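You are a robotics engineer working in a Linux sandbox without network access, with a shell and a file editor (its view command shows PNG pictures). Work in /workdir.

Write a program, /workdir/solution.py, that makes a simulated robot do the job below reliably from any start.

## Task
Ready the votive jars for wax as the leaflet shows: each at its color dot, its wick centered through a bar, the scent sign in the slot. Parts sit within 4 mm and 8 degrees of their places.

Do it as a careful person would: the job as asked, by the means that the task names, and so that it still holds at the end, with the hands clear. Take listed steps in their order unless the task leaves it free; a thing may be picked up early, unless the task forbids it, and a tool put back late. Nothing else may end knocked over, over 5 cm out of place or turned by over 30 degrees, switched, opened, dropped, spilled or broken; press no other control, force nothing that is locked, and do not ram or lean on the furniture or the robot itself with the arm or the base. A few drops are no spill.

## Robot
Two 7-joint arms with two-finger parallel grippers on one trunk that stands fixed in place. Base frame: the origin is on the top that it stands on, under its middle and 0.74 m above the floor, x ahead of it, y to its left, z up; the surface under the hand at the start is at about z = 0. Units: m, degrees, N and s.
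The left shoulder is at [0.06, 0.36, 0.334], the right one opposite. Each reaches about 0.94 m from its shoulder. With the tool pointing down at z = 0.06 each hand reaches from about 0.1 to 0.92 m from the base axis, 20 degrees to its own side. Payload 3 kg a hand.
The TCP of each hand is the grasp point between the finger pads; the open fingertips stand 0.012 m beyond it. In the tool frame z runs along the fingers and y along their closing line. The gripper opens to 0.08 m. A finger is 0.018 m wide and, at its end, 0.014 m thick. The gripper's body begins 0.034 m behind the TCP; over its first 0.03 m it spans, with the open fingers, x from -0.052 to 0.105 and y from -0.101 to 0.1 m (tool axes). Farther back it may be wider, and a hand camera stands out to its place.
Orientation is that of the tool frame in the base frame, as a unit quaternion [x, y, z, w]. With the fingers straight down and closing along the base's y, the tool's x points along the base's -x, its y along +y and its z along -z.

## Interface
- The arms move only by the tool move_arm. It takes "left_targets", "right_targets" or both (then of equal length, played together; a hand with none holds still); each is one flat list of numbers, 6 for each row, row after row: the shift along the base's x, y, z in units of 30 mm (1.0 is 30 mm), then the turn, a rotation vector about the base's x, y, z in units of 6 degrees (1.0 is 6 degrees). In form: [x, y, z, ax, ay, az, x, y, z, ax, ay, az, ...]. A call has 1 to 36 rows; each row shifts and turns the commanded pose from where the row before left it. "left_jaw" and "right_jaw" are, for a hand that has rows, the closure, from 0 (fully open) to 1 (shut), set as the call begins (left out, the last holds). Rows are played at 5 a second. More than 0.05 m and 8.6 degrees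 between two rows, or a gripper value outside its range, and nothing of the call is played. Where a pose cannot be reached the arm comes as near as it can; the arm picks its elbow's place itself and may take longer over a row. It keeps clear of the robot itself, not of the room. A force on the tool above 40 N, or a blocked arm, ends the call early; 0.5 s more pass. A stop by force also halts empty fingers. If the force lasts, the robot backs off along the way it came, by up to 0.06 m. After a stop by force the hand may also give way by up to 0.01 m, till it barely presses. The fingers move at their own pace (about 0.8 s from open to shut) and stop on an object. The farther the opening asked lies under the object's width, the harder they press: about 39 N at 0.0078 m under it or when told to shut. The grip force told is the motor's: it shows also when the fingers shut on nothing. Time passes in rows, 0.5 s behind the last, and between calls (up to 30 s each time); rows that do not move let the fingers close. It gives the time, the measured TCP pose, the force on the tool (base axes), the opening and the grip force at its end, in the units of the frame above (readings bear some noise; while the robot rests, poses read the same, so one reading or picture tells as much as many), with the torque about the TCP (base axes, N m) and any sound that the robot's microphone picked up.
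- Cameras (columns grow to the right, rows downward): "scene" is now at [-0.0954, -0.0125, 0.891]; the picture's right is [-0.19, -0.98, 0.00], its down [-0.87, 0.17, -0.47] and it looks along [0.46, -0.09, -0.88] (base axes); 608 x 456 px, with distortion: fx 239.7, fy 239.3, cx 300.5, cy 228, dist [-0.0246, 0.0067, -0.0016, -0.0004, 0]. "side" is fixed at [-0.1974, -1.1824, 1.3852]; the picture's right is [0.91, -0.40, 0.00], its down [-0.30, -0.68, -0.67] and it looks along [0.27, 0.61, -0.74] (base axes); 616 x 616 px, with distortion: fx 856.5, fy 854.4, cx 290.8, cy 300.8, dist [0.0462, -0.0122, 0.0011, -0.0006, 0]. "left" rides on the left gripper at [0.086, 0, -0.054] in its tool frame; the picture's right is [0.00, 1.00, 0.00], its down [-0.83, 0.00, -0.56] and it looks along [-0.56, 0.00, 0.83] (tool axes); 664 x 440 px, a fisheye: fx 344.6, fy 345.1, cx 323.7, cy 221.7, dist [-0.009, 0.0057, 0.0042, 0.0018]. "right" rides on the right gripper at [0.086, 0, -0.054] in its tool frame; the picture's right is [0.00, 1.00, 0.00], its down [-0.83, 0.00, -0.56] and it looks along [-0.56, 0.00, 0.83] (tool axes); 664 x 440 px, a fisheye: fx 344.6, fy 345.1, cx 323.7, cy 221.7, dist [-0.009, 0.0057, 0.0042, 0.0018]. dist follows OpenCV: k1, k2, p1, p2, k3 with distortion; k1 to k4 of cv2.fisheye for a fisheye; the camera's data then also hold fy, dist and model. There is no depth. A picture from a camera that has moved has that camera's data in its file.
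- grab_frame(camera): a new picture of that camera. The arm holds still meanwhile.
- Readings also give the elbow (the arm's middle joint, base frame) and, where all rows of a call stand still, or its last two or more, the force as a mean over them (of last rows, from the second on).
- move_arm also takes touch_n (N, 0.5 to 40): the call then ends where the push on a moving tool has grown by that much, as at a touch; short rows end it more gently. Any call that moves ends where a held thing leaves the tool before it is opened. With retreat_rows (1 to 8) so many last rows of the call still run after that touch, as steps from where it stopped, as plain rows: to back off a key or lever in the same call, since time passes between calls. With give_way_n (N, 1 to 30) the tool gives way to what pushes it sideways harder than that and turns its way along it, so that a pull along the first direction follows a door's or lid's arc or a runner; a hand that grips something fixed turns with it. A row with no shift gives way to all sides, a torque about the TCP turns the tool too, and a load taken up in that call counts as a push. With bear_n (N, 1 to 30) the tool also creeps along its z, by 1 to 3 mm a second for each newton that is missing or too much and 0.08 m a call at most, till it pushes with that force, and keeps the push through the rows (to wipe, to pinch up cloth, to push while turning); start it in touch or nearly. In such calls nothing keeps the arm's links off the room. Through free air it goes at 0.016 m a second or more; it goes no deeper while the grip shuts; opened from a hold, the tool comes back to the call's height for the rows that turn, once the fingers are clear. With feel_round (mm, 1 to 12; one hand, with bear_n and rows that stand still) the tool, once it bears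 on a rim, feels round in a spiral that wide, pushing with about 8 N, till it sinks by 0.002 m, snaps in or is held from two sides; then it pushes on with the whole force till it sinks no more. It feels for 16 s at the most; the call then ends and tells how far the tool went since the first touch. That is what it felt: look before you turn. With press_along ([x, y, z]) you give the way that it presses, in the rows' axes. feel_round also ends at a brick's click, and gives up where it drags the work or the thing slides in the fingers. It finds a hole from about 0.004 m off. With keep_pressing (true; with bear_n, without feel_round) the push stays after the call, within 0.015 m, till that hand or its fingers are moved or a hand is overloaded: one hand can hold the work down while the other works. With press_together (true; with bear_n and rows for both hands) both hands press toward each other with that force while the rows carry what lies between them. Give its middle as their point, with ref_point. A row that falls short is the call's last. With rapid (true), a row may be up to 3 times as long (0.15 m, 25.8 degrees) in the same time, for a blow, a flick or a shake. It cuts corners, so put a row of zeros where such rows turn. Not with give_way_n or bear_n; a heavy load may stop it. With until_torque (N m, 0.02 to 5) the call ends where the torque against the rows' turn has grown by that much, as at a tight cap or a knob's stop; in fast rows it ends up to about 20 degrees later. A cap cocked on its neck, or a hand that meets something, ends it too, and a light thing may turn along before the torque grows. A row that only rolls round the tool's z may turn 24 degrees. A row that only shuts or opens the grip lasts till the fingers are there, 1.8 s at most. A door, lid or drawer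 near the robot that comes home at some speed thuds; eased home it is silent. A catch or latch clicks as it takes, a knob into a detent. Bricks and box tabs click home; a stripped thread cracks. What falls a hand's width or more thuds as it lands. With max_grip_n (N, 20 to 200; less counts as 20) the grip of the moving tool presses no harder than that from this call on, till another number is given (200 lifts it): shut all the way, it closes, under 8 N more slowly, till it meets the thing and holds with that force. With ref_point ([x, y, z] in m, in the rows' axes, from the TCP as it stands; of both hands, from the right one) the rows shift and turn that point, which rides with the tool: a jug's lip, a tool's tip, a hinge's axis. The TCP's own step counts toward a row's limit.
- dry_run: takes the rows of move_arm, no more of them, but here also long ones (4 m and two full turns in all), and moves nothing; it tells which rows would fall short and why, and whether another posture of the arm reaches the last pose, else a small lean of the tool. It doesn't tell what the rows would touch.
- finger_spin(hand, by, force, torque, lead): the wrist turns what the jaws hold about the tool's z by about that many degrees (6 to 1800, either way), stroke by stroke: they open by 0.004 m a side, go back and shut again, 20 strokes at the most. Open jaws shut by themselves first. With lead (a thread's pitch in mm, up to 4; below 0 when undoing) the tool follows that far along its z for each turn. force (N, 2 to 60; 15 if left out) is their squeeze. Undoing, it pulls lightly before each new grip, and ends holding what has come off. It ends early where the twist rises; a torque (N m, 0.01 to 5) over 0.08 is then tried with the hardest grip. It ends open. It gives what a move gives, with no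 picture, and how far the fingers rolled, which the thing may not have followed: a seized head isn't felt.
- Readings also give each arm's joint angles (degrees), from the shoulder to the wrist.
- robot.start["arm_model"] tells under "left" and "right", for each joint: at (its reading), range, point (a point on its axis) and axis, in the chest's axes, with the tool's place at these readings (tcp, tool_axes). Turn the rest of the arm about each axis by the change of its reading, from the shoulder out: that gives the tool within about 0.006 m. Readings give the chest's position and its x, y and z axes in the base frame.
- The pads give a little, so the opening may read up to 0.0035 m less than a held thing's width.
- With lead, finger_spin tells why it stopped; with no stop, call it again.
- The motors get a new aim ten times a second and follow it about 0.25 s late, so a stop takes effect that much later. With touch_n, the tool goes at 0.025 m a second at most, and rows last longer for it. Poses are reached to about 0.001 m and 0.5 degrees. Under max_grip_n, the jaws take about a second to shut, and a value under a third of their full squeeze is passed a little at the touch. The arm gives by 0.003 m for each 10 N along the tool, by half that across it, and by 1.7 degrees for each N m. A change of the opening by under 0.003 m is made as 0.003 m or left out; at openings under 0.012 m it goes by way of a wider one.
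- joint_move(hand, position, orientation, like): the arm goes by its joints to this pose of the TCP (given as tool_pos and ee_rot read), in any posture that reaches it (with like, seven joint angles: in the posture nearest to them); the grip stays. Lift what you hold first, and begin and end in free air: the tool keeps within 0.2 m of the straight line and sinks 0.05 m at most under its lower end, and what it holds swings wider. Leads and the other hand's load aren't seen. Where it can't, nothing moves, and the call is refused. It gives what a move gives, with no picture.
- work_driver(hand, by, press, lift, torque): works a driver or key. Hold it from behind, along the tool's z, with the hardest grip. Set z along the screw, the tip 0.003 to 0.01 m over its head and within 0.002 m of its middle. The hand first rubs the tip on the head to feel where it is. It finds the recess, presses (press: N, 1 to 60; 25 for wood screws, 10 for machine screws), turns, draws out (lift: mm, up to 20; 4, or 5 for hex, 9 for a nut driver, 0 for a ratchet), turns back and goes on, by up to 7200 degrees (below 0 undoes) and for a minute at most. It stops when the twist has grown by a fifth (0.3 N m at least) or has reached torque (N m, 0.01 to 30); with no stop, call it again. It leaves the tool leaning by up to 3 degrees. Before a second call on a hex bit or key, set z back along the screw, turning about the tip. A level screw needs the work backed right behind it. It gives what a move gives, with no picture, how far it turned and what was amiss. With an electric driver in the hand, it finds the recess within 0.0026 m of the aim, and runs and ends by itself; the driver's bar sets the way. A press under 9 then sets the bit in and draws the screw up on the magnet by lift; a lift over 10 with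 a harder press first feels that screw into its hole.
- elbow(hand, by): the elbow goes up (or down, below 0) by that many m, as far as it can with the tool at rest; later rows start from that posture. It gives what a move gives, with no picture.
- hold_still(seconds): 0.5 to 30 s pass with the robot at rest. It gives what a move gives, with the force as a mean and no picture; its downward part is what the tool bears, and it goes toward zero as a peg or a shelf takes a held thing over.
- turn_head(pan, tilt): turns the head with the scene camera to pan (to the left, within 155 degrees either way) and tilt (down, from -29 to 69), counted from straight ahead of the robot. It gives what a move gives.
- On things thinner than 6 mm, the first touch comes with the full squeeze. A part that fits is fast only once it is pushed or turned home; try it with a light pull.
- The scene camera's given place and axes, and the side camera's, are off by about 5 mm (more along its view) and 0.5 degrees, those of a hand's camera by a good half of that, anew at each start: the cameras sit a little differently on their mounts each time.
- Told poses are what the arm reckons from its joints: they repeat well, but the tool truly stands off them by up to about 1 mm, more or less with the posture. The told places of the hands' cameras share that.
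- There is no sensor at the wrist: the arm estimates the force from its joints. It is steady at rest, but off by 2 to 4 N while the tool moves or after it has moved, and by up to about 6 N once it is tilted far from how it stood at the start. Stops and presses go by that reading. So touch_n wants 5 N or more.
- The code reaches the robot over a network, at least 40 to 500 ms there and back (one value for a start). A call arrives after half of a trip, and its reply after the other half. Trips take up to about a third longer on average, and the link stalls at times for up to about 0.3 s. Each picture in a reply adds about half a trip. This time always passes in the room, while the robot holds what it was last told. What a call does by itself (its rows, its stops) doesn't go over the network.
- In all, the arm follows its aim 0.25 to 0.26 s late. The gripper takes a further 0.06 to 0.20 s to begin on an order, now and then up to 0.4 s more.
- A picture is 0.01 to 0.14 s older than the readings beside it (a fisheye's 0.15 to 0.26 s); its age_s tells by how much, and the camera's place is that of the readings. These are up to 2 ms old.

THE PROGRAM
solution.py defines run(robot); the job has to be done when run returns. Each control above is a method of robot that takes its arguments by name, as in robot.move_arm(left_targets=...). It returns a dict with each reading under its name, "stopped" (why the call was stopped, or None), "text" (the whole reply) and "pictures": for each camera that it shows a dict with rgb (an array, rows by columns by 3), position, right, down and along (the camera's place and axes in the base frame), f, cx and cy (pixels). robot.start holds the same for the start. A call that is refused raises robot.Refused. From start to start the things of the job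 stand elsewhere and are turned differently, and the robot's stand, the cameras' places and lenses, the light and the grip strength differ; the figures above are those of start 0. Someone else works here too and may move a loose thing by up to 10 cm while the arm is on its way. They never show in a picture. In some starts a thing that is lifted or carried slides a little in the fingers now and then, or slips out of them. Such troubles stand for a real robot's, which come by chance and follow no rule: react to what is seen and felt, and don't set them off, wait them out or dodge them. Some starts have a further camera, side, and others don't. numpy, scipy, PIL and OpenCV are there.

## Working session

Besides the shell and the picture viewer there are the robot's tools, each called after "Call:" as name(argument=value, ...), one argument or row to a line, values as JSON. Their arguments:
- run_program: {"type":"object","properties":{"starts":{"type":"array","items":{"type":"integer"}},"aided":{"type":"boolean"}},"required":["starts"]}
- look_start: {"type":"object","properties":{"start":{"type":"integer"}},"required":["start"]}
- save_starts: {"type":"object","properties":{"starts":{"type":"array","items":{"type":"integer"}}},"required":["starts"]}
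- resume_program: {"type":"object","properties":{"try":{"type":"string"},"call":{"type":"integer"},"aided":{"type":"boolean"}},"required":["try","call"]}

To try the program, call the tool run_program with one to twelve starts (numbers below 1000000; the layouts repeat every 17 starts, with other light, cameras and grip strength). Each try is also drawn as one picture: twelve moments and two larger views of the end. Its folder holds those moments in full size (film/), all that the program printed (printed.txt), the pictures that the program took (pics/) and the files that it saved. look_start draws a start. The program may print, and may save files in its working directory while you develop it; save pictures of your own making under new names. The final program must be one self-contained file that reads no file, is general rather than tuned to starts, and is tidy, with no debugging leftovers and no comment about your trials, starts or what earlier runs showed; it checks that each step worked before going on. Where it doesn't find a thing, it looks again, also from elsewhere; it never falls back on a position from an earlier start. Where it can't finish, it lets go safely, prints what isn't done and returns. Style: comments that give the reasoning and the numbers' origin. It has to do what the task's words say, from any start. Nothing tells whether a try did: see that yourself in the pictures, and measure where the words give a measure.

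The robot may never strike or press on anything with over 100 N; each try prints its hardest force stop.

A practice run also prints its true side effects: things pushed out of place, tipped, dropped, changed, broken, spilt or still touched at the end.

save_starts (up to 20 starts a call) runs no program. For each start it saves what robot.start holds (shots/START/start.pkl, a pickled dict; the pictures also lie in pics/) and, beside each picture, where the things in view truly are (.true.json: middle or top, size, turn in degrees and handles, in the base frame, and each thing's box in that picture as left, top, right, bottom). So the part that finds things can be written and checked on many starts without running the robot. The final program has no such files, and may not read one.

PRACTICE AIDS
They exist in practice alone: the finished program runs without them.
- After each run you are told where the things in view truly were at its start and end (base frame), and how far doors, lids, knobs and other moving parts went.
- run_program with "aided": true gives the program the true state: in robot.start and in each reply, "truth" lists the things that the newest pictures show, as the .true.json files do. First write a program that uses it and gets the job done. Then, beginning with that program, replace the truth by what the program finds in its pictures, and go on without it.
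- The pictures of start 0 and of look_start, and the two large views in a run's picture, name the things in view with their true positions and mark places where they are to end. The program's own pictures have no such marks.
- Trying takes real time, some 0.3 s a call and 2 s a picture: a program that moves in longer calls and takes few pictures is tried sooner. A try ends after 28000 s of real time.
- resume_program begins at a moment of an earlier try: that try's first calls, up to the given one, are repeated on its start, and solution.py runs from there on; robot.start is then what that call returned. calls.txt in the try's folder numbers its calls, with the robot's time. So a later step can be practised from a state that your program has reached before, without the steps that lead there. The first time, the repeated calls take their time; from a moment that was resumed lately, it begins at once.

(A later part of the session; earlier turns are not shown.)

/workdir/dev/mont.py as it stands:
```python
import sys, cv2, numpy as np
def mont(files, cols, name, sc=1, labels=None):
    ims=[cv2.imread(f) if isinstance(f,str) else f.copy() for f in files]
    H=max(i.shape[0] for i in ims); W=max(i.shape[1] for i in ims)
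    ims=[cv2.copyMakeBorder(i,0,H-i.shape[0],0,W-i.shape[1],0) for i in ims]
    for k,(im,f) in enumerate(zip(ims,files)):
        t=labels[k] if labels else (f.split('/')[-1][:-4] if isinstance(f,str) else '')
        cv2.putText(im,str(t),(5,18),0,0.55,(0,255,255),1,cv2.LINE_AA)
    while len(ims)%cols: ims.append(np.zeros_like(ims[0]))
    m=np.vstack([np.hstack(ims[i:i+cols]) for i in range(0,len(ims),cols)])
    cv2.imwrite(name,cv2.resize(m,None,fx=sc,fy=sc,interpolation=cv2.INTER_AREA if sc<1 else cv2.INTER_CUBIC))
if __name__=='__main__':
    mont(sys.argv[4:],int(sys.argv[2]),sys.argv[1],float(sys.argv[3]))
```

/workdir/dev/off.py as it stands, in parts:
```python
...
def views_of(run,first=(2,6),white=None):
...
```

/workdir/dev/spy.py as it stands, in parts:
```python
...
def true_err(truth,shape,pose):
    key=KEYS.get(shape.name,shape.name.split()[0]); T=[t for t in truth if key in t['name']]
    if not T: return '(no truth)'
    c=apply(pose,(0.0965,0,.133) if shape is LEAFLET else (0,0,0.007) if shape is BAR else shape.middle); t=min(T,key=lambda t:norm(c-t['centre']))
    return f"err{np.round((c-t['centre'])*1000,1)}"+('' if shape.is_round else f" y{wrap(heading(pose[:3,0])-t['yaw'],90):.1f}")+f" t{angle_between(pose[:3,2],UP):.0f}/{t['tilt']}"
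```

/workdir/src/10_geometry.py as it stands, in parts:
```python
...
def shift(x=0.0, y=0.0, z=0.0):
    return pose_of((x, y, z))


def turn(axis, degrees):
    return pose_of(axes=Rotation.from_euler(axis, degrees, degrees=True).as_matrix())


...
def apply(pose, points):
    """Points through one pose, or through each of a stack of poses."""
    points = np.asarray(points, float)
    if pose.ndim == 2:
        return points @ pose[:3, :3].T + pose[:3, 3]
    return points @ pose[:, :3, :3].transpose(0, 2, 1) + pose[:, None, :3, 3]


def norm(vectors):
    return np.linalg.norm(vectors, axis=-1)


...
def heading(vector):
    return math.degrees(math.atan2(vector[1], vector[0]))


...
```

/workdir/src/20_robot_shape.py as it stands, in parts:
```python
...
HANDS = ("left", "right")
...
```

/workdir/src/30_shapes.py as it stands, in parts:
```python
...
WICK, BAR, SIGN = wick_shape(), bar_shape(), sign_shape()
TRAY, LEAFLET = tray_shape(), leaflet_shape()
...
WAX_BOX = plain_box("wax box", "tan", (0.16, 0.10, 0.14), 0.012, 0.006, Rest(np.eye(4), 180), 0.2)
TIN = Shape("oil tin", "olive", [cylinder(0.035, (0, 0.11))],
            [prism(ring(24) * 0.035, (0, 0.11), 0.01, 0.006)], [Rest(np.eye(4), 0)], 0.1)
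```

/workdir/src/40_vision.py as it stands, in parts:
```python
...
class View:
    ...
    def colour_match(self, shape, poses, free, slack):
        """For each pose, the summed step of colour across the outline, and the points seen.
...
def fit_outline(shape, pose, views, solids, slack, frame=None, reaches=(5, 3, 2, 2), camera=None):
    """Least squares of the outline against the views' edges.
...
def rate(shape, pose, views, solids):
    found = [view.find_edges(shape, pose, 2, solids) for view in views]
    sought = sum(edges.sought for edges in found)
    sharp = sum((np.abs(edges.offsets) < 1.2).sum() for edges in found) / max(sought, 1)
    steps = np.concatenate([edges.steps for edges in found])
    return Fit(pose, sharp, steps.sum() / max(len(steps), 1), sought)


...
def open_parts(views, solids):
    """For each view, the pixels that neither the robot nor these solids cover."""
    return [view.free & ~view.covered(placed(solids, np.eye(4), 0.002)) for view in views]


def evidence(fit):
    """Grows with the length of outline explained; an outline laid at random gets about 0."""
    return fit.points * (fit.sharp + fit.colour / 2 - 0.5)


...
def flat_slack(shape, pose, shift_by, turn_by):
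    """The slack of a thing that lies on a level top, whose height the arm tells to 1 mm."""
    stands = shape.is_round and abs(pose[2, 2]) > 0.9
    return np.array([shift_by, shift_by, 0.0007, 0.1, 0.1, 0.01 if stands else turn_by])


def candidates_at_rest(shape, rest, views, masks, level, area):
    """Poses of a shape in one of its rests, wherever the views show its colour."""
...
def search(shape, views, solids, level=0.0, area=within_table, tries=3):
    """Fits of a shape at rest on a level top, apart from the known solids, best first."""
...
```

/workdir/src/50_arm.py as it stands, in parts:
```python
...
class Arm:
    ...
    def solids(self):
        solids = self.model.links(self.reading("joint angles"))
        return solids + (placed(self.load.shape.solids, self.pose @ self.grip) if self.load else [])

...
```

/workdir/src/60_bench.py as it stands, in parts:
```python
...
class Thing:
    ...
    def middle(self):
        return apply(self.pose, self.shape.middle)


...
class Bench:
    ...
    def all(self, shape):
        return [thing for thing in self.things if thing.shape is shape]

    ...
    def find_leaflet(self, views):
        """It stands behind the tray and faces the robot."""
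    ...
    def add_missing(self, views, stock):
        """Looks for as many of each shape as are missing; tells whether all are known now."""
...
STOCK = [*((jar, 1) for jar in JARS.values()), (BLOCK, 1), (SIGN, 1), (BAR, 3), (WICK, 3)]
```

View /workdir/v/m.png

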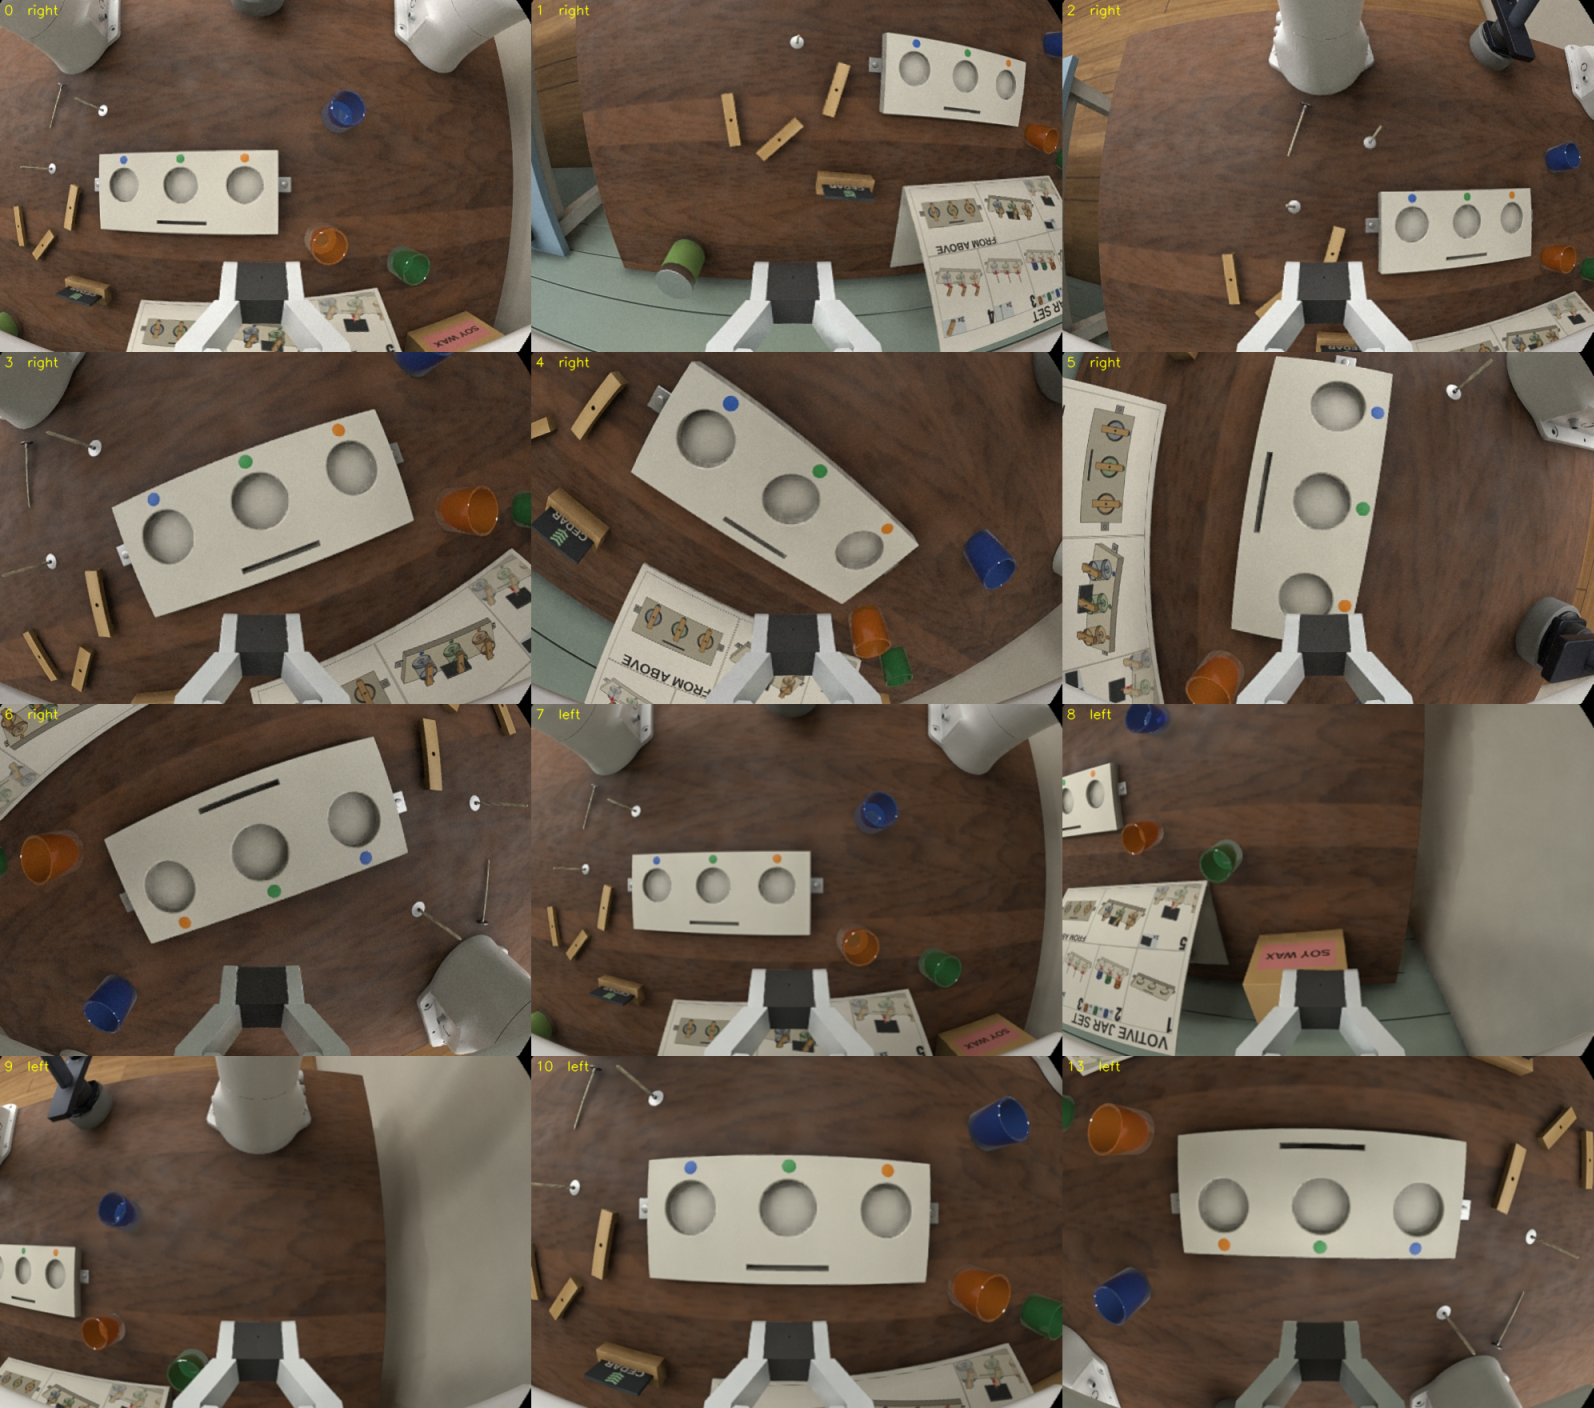

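```bash
cd /workdir/dev; cat > s2.py <<'E'
from off import *
exec(open('spy.py').read())
def truth_of(vs):
    T={}
    for v in vs:
        for t in v.r['truth']: T[(t['name'],tuple(t['centre']))]=t
    return list(T.values())
def setup(run):
    new=not run.startswith('008') and not run.startswith('007')
    vs,cams=views_of(run,first=(0,7) if new else (2,6)); T=truth_of(vs)
    b=Bench.__new__(Bench); b.things=[]
    tray=max([f for v in (vs[:3]) for f in search(TRAY,[v],[],tries=2)],key=evidence); pose=tray.pose
    for h in HANDS[::-1]:
        mine=[v for v in vs if v.hand==h]
        pose=fit_outline(TRAY,pose,mine,[],np.array([.01,.01,.0003,.05,.05,3]),reaches=(10,7,4,3,2,2),camera=cams[h]).pose
    b.tray=Thing(TRAY,shift(*pose[:2,3])@turn('z',heading(pose[:3,0]))); b.things.append(b.tray)
    use=[vs[i] for i in ((0,1,2,7,8,9) if new else (1,2,5,6))]
    b.find_leaflet(use)
    for l in b.all(LEAFLET): l.pose=fit_outline(LEAFLET,l.pose,vs,b.tray.solids(),flat_slack(LEAFLET,l.pose,.01,2)).pose
    return b,vs,use,T
if __name__=='__main__':
  for run in sys.argv[1:]:
    b,vs,use,T=setup(run)
    b.add_missing(use,[(WAX_BOX,1),(TIN,1)]+STOCK[:-1])
    print(run,'; '.join(f"{t.shape.name} {true_err(T,t.shape,t.pose)}" for t in b.things[1:4]))
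    for name,V in (('over',use),('all',vs)):
        t0=time.time()
        for f in search(WICK,V,b.solids(),tries=7):
            per=[rate(WICK,f.pose,[v],b.solids()) for v in V]
            print('  ',name,true_err(T,WICK,f.pose),f.pose[:2,3],f's{f.sharp:.2f} c{f.colour:.2f} n{f.points} e{evidence(f):.0f}',' '.join(f'{p.sharp:.1f}/{p.colour:.1f}' for p in per if p.points>8))
        print('   time',round(time.time()-t0,1))
E
python3 s2.py 009_start0 009_start14 008_start1 008_start10 008_start5
```

```text
009_start0 leaflet err[ 2.4 -0.9  3.1] y-0.0 t0/0; wax box err[ 1.  -0.6  0.4] y0.1 t0/0; oil tin (no truth)
   over err[-0.1 -0.3  0.9] t0/0 [ 0.319 -0.404] s0.96 c0.52 n213 e153 1.0/0.6 0.9/0.5 1.0/0.4 1.0/0.6
   over err[ 0.2 -0.8  0.4] t0/0 [ 0.215 -0.282] s0.99 c0.62 n160 e129 1.0/0.5 1.0/0.7 1.0/0.6
   over err[-1.5 -0.6  1.4] t95/96 [ 0.151 -0.386] s0.83 c0.52 n159 e94 0.8/0.4 0.8/0.6 0.8/0.5
   over err[-143.9  566.1    1.1] t0/0 [0.071 0.285] s0.68 c0.21 n99 e28 0.6/0.2 0.8/0.3 0.8/0.2 0.6/0.2
   time 2.6
   all err[-1.1 -0.7  1.4] t95/96 [ 0.151 -0.387] s0.84 c0.50 n422 e250 0.9/0.4 0.8/0.6 0.8/0.5 0.9/0.4 0.8/0.5 0.8/0.7 0.9/0.3 0.8/0.5
   all err[-144.1  566.5    1.3] t0/0 [0.071 0.285] s0.70 c0.25 n108 e35 0.7/0.2 0.8/0.3 0.9/0.2 0.6/0.2 0.6/0.3
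   all err[ 62.3 143.7 -39.1] t95/0 [ 0.426 -0.258] s0.97 c1.00 n39 e38 
   all err[361.1 506.3 -37.9] t95/0 [0.539 0.2  ] s0.56 c0.36 n133 e32 0.6/0.4 0.9/0.6 0.7/0.6 0.6/0.6 0.5/0.2 0.3/0.0 0.7/0.6 0.8/0.6
   all err[125.8  11.5 -39.5] t95/0 [ 0.297 -0.258] s0.51 c0.53 n100 e28 0.4/0.2 0.4/0.2 0.2/0.2 0.0/1.0
   time 6.8
009_start14 leaflet err[0.2 0.1 3.9] y-0.0 t0/0; wax box err[-0.4 -0.4  1.8] y-0.3 t0/0; amber jar err[-1.5  1.5 -1.7] t0/0
   over err[-1.5 -0.  -1.4] t0/0 [ 0.124 -0.136] s0.97 c0.64 n212 e167 1.0/0.5 0.9/0.8 1.0/0.7 1.0/0.6
   over err[123.4  11.  -40.7] t95/0 [ 0.256 -0.169] s1.00 c0.90 n29 e28 1.0/1.0
   over err[ 31.8 179.3 -39.5] t95/0 [ 0.333 -0.215] s0.59 c0.40 n83 e24 0.8/0.5 0.5/0.3 0.5/0.2 0.7/0.6
   over err[-14.4 173.3 -38.4] t95/0 [ 0.339 -0.213] s0.55 c0.32 n88 e18 0.5/0.5 0.6/0.3 0.5/0.2 0.6/0.5
   over err[ 201.  -403.9  -37.4] t95/0 [ 0.503 -0.718] s0.52 c0.25 n104 e15 0.5/0.1 0.6/0.3
   time 3.8
   all err[-0.9 -0.3  0.3] t0/0 [ 0.321 -0.354] s0.86 c0.57 n398 e255 0.9/0.6 0.8/0.6 0.6/0.4 0.8/0.7 0.9/0.6 0.9/0.6 0.9/0.7 0.9/0.6 0.9/0.5
   all err[-58.5 420.7  -0.4] t0/0 [0.068 0.285] s0.89 c0.92 n35 e30 
   all err[  9.2 189.  -38. ] t95/0 [ 0.37  -0.143] s0.76 c0.54 n29 e15 
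   time 8.9
008_start1 leaflet err[0.3 2.3 3.1] y-0.1 t0/0; amber jar err[-1.4  1.2 -0.1] t0/0; green jar err[ 0.9 -0.8  1.3] t0/0
   over err[-0.9  1.5 -0.9] t0/0 [ 0.38  -0.515] s0.94 c0.64 n129 e98 1.0/0.7 0.9/0.6 0.9/0.5
   over err[246.5  14.4 -38.8] t95/0 [ 0.661 -0.532] s0.92 c0.90 n26 e23 0.9/0.8 1.0/1.0
   time 1.1
   all err[-0.6  1.8 -0.4] t0/0 [ 0.38  -0.515] s0.92 c0.68 n225 e172 0.9/0.7 1.0/0.7 0.9/0.6 1.0/0.8 0.9/0.5
   all err[198.6  65.6 -38.5] t95/0 [ 0.552 -0.416] s0.55 c0.37 n84 e20 0.2/0.0 0.8/0.6 0.4/0.1 0.7/0.7
   all err[-96.7 677.9 -38.8] t95/0 [0.116 0.322] s0.52 c0.24 n122 e17 0.4/-0.0 0.5/0.2 0.6/0.4 0.6/0.4 0.5/0.2
   time 2.7
008_start10 leaflet err[-1.7 -0.5  4.3] y0.0 t0/0; amber jar err[-0.4 -0.2  1. ] t0/0; green jar err[-0.8  0.7 -1. ] t0/0
   over err[-1.5  0.5 -1.1] t0/0 [0.129 0.011] s0.94 c0.66 n214 e165 0.9/0.8 0.9/0.7 1.0/0.6 0.9/0.5
   over err[-1.7  1.1 -1. ] t0/0 [ 0.239 -0.152] s0.90 c0.67 n193 e142 1.0/0.8 0.9/0.6 1.0/0.5 0.8/0.7
   over err[-60.7 276.9  -0.3] t0/0 [0.069 0.287] s0.72 c0.54 n40 e20 0.6/0.4 0.6/0.4
   over err[ 67.8  88.2 -40.1] t95/0 [0.304 0.032] s0.61 c0.66 n36 e16 1.0/0.9 0.2/0.4 0.7/0.7
   over err[-97.4 275.  -40.3] t95/0 [0.077 0.285] s0.67 c0.25 n51 e15 0.9/0.3 0.5/0.3 0.5/0.5 0.8/0.3
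   time 2.7
   all err[-1.4  1.2 -1.3] t0/0 [ 0.229 -0.011] s0.91 c0.67 n427 e320 1.0/0.8 1.0/0.8 0.9/0.6 0.8/0.8 1.0/0.7 1.0/0.6 0.7/0.5 1.0/0.7
   all err[-1.7  1.1 -1.1] t0/0 [ 0.239 -0.152] s0.87 c0.66 n408 e286 0.9/0.7 0.9/0.8 0.9/0.6 0.6/0.5 0.9/0.6 1.0/0.5 0.8/0.7 0.9/0.8
   all err[-1.5  0.6 -1.3] t0/0 [0.128 0.011] s0.94 c0.65 n319 e245 0.9/0.7 0.9/0.8 0.9/0.7 0.9/0.5 1.0/0.7 0.9/0.5
   all err[-40.3 288.9 -39.7] t95/0 [0.118 0.334] s0.84 c0.48 n50 e29 0.8/0.3 0.8/0.4 1.0/0.6 0.8/0.4
   all err[-61.6 277.4  -0.9] t0/0 [0.068 0.287] s1.00 c0.92 n19 e18 
   all err[107.1  47.2 -38.1] t95/0 [0.298 0.057] s0.55 c0.52 n53 e16 0.3/0.4 0.2/0.4
   time 7.8
008_start5 leaflet err[-5.2  0.1  2.5] y0.5 t0/0; wax box err[ -268.9 -1247.2    -0.1] y-6.3 t0/0; amber jar err[-4.9  0.9 -2. ] t0/0
   over err[-4.5 -0.1 -2.5] t0/0 [ 0.182 -0.185] s0.97 c0.72 n190 e159 1.0/0.8 0.9/0.7 1.0/0.5 1.0/0.7
   over err[-4.5 -0.2 -2.8] t0/0 [ 0.119 -0.241] s0.93 c0.57 n167 e119 0.9/0.8 0.9/0.5 0.9/0.4
   over err[-4.4 -0.3 -3. ] t0/0 [ 0.244 -0.253] s0.91 c0.62 n161 e116 0.9/0.8 0.9/0.6 0.9/0.4
   over err[-29.3 -26.8 -40. ] t95/0 [ 0.124 -0.235] s0.66 c0.46 n109 e42 0.2/0.1 0.9/0.6 1.0/0.6
   over err[-17.7 -35.2 -39.8] t96/0 [ 0.246 -0.246] s0.54 c0.30 n134 e25 0.3/0.1 0.7/0.4 0.7/0.4
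   over err[ 87.4  84.  -39.7] t95/0 [ 0.291 -0.167] s0.54 c0.32 n28 e6 0.4/0.3
   time 3.1
   all err[-4.4 -0.3 -2.5] t0/0 [ 0.182 -0.185] s0.91 c0.64 n403 e294 0.9/0.6 1.0/0.8 0.9/0.7 0.7/0.7 1.0/0.4 1.0/0.5 1.0/0.8 0.9/0.5
   all err[-4.  -0.6 -2.4] t0/0 [ 0.244 -0.254] s0.85 c0.55 n357 e223 0.9/0.6 1.0/0.8 0.9/0.6 0.5/0.6 1.0/0.4 0.8/0.4 0.8/0.5
   all err[-4.5 -0.2 -2.5] t0/0 [ 0.119 -0.241] s0.90 c0.49 n310 e199 0.9/0.5 0.9/0.8 0.9/0.5 0.9/0.2 0.9/0.4 0.8/0.5
   all err[283.  -53.2 -38.5] t96/0 [ 0.492 -0.284] s0.62 c0.41 n90 e30 0.5/0.2 0.4/0.1 0.6/0.6 0.8/0.6 0.8/0.6 0.9/0.5 0.5/0.5
   time 6.3
```

```bash
cd /workdir/dev; cat > s3.py <<'E'
from s2 import *
for run in sys.argv[1:]:
    b,vs,use,T=setup(run)
    b.add_missing(use,[(WAX_BOX,1),(TIN,1)]+STOCK[:-1])
    W=[t for t in T if 'tabbed' in t['name']]
    print(run,[ (t.shape.name[:5],np.round(rate(t.shape,t.pose,use,b.solids([t]))[1:],2).tolist()) for t in b.things[2:]])
    for name,V in (('over',use),('all',vs)):
        masks=open_parts(V,b.solids())
        for ri,rest in enumerate(WICK.rests):
            P=candidates_at_rest(WICK,rest,V,masks,0,within_table)
            if not len(P): print('  none'); continue
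            st,ct=np.hstack([np.sum([v.colour_match(WICK,part,m,0.004) for v,m in zip(V,masks)],0) for part in np.array_split(P,1+len(P)//3000)])
            mid=apply(P,WICK.middle[None])[:,0]
            d=np.min([norm(mid-t['centre']) for t in W],0)
            s=f'  {name} rest{ri} n{len(P)} '
            for t in W:
                if (t['tilt']>45)==bool(ri):
                    k=np.flatnonzero(norm(mid-t['centre'])<0.008)
                    if len(k): i=k[np.argmax(st[k]/(ct[k]+8))]; s+=f' true {st[i]:.0f}/{ct[i]:.0f}'
                    else: s+=' true MISSING'
            k=np.flatnonzero(d>0.03)
            if len(k):
              for prior in (8,40,100):
                i=k[np.argmax(st[k]/(ct[k]+prior))]; s+=f' | p{prior} {st[i]:.0f}/{ct[i]:.0f} @{mid[i,:2]}'
            print(s)
E
python3 s3.py 009_start0 009_start14 008_start1 008_start10 008_start5
```

```text
009_start0 [('wax b', [0.94, 0.86, 82.0]), ('oil t', [0.56, 0.44, 55.0]), ('amber', [0.85, 0.76, 732.0]), ('green', [0.78, 0.82, 427.0]), ('blue ', [0.68, 0.7, 591.0]), ('sign ', [0.95, 0.79, 131.0]), ('sign', [0.99, 0.83, 126.0]), ('bar', [0.84, 0.73, 280.0]), ('bar', [0.85, 0.69, 233.0]), ('bar', [0.78, 0.77, 208.0])]
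  over rest0 n604  true 53/81 true 68/105 | p8 20/21 @[0.075 0.285] | p40 28/40 @[ 0.56  -0.825] | p100 28/40 @[ 0.56  -0.825]
  over rest1 n15048  true 65/78 | p8 23/29 @[ 0.16  -0.395] | p40 45/65 @[0.335 0.04 ] | p100 58/108 @[0.335 0.04 ]
  all rest0 n706  true 149/243 true 145/237 | p8 38/40 @[0.075 0.285] | p40 38/40 @[0.075 0.285] | p100 88/201 @[ 0.15 -0.4 ]
  all rest1 n18744  true 172/213 | p8 112/125 @[ 0.385 -0.275] | p40 112/125 @[ 0.385 -0.275] | p100 112/125 @[ 0.385 -0.275]
009_start14 [('wax b', [0.97, 0.79, 101.0]), ('amber', [0.72, 0.7, 568.0]), ('green', [0.88, 0.84, 718.0]), ('blue ', [0.79, 0.82, 488.0]), ('sign ', [0.95, 0.66, 198.0]), ('sign', [0.97, 0.81, 135.0]), ('bar', [0.97, 0.73, 276.0]), ('bar', [0.88, 0.66, 314.0]), ('bar', [0.8, 0.76, 221.0])]
  over rest0 n1028  true 72/108 true 62/97 true 43/81 | p8 24/27 @[0.09 0.3 ] | p40 36/52 @[ 0.51 -0.72] | p100 36/52 @[ 0.51 -0.72]
  over rest1 n25848  | p8 26/31 @[ 0.315 -0.175] | p40 51/79 @[ 0.24  -0.125] | p100 51/79 @[ 0.24  -0.125]
  all rest0 n1131  true 158/261 true 143/206 true 114/202 | p8 62/65 @[0.115 0.325] | p40 78/86 @[0.115 0.32 ] | p100 78/86 @[0.115 0.32 ]
  all rest1 n27504  | p8 79/87 @[ 0.315 -0.175] | p40 131/167 @[0.285 0.14 ] | p100 131/167 @[0.285 0.14 ]
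008_start1 [('amber', [0.61, 0.75, 488.0]), ('green', [0.76, 0.83, 341.0]), ('blue ', [0.58, 0.81, 488.0]), ('sign ', [0.78, 0.67, 174.0]), ('sign', [0.91, 0.62, 100.0]), ('bar', [0.95, 0.61, 182.0]), ('bar', [0.83, 0.57, 210.0]), ('bar', [0.79, 0.58, 160.0])]
  over rest0 n227  true 41/81 true 47/68 true 37/80 | p8 30/38 @[0.075 0.28 ] | p40 30/38 @[0.075 0.28 ] | p100 30/38 @[0.075 0.28 ]
  over rest1 n5544  | p8 41/49 @[ 0.335 -0.375] | p40 56/80 @[ 0.385 -0.545] | p100 56/80 @[ 0.385 -0.545]
  all rest0 n417  true 75/155 true 86/119 true 72/139 | p8 57/63 @[0.095 0.3  ] | p40 57/63 @[0.095 0.3  ] | p100 57/63 @[0.095 0.3  ]
  all rest1 n10128  | p8 34/37 @[0.085 0.285] | p40 85/134 @[ 0.385 -0.545] | p100 85/134 @[ 0.385 -0.545]
008_start10 [('amber', [0.92, 0.81, 366.0]), ('green', [0.9, 0.89, 218.0]), ('blue ', [0.92, 0.86, 236.0]), ('sign ', [0.88, 0.87, 156.0]), ('sign', [0.86, 0.75, 131.0]), ('bar', [0.83, 0.71, 280.0]), ('bar', [0.7, 0.76, 211.0]), ('bar', [0.74, 0.79, 208.0])]
  over rest0 n1210  true 68/106 true 75/108 true 68/100 | p8 25/32 @[0.075 0.285] | p40 44/79 @[ 0.115 -0.52 ] | p100 44/79 @[ 0.115 -0.52 ]
  over rest1 n32112  | p8 37/50 @[0.29 0.07] | p40 62/105 @[ 0.225 -0.18 ] | p100 62/105 @[ 0.225 -0.18 ]
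  all rest0 n1896  true 145/213 true 110/163 true 144/207 | p8 50/62 @[0.095 0.3  ] | p40 50/62 @[0.095 0.3  ] | p100 50/62 @[0.095 0.3  ]
  all rest1 n48264  | p8 38/39 @[0.33  0.025] | p40 70/99 @[0.33  0.025] | p100 70/99 @[0.33  0.025]
008_start5 [('wax b', [0.54, 0.24, 50.0]), ('amber', [0.87, 0.71, 389.0]), ('green', [0.94, 0.78, 390.0]), ('blue ', [0.79, 0.86, 416.0]), ('sign ', [0.89, 0.68, 181.0]), ('sign', [0.85, 0.77, 128.0]), ('bar', [0.95, 0.67, 210.0]), ('bar', [0.92, 0.64, 198.0]), ('bar', [0.77, 0.72, 210.0])]
  over rest0 n1358  true 74/100 true 56/81 true 60/84 | p8 20/27 @[ 0.545 -0.72 ] | p40 34/54 @[0.025 0.675] | p100 34/54 @[0.025 0.675]
  over rest1 n32784  | p8 31/37 @[ 0.33 -0.18] | p40 54/78 @[ 0.1   -0.265] | p100 54/78 @[ 0.1   -0.265]
  all rest0 n1535  true 144/206 true 117/183 true 99/153 | p8 35/54 @[ 0.155 -0.72 ] | p40 35/54 @[ 0.155 -0.72 ] | p100 39/71 @[ 0.65 -0.72]
  all rest1 n37488  | p8 62/78 @[ 0.33 -0.18] | p40 62/78 @[ 0.33 -0.18] | p100 79/125 @[ 0.33 -0.18]
```

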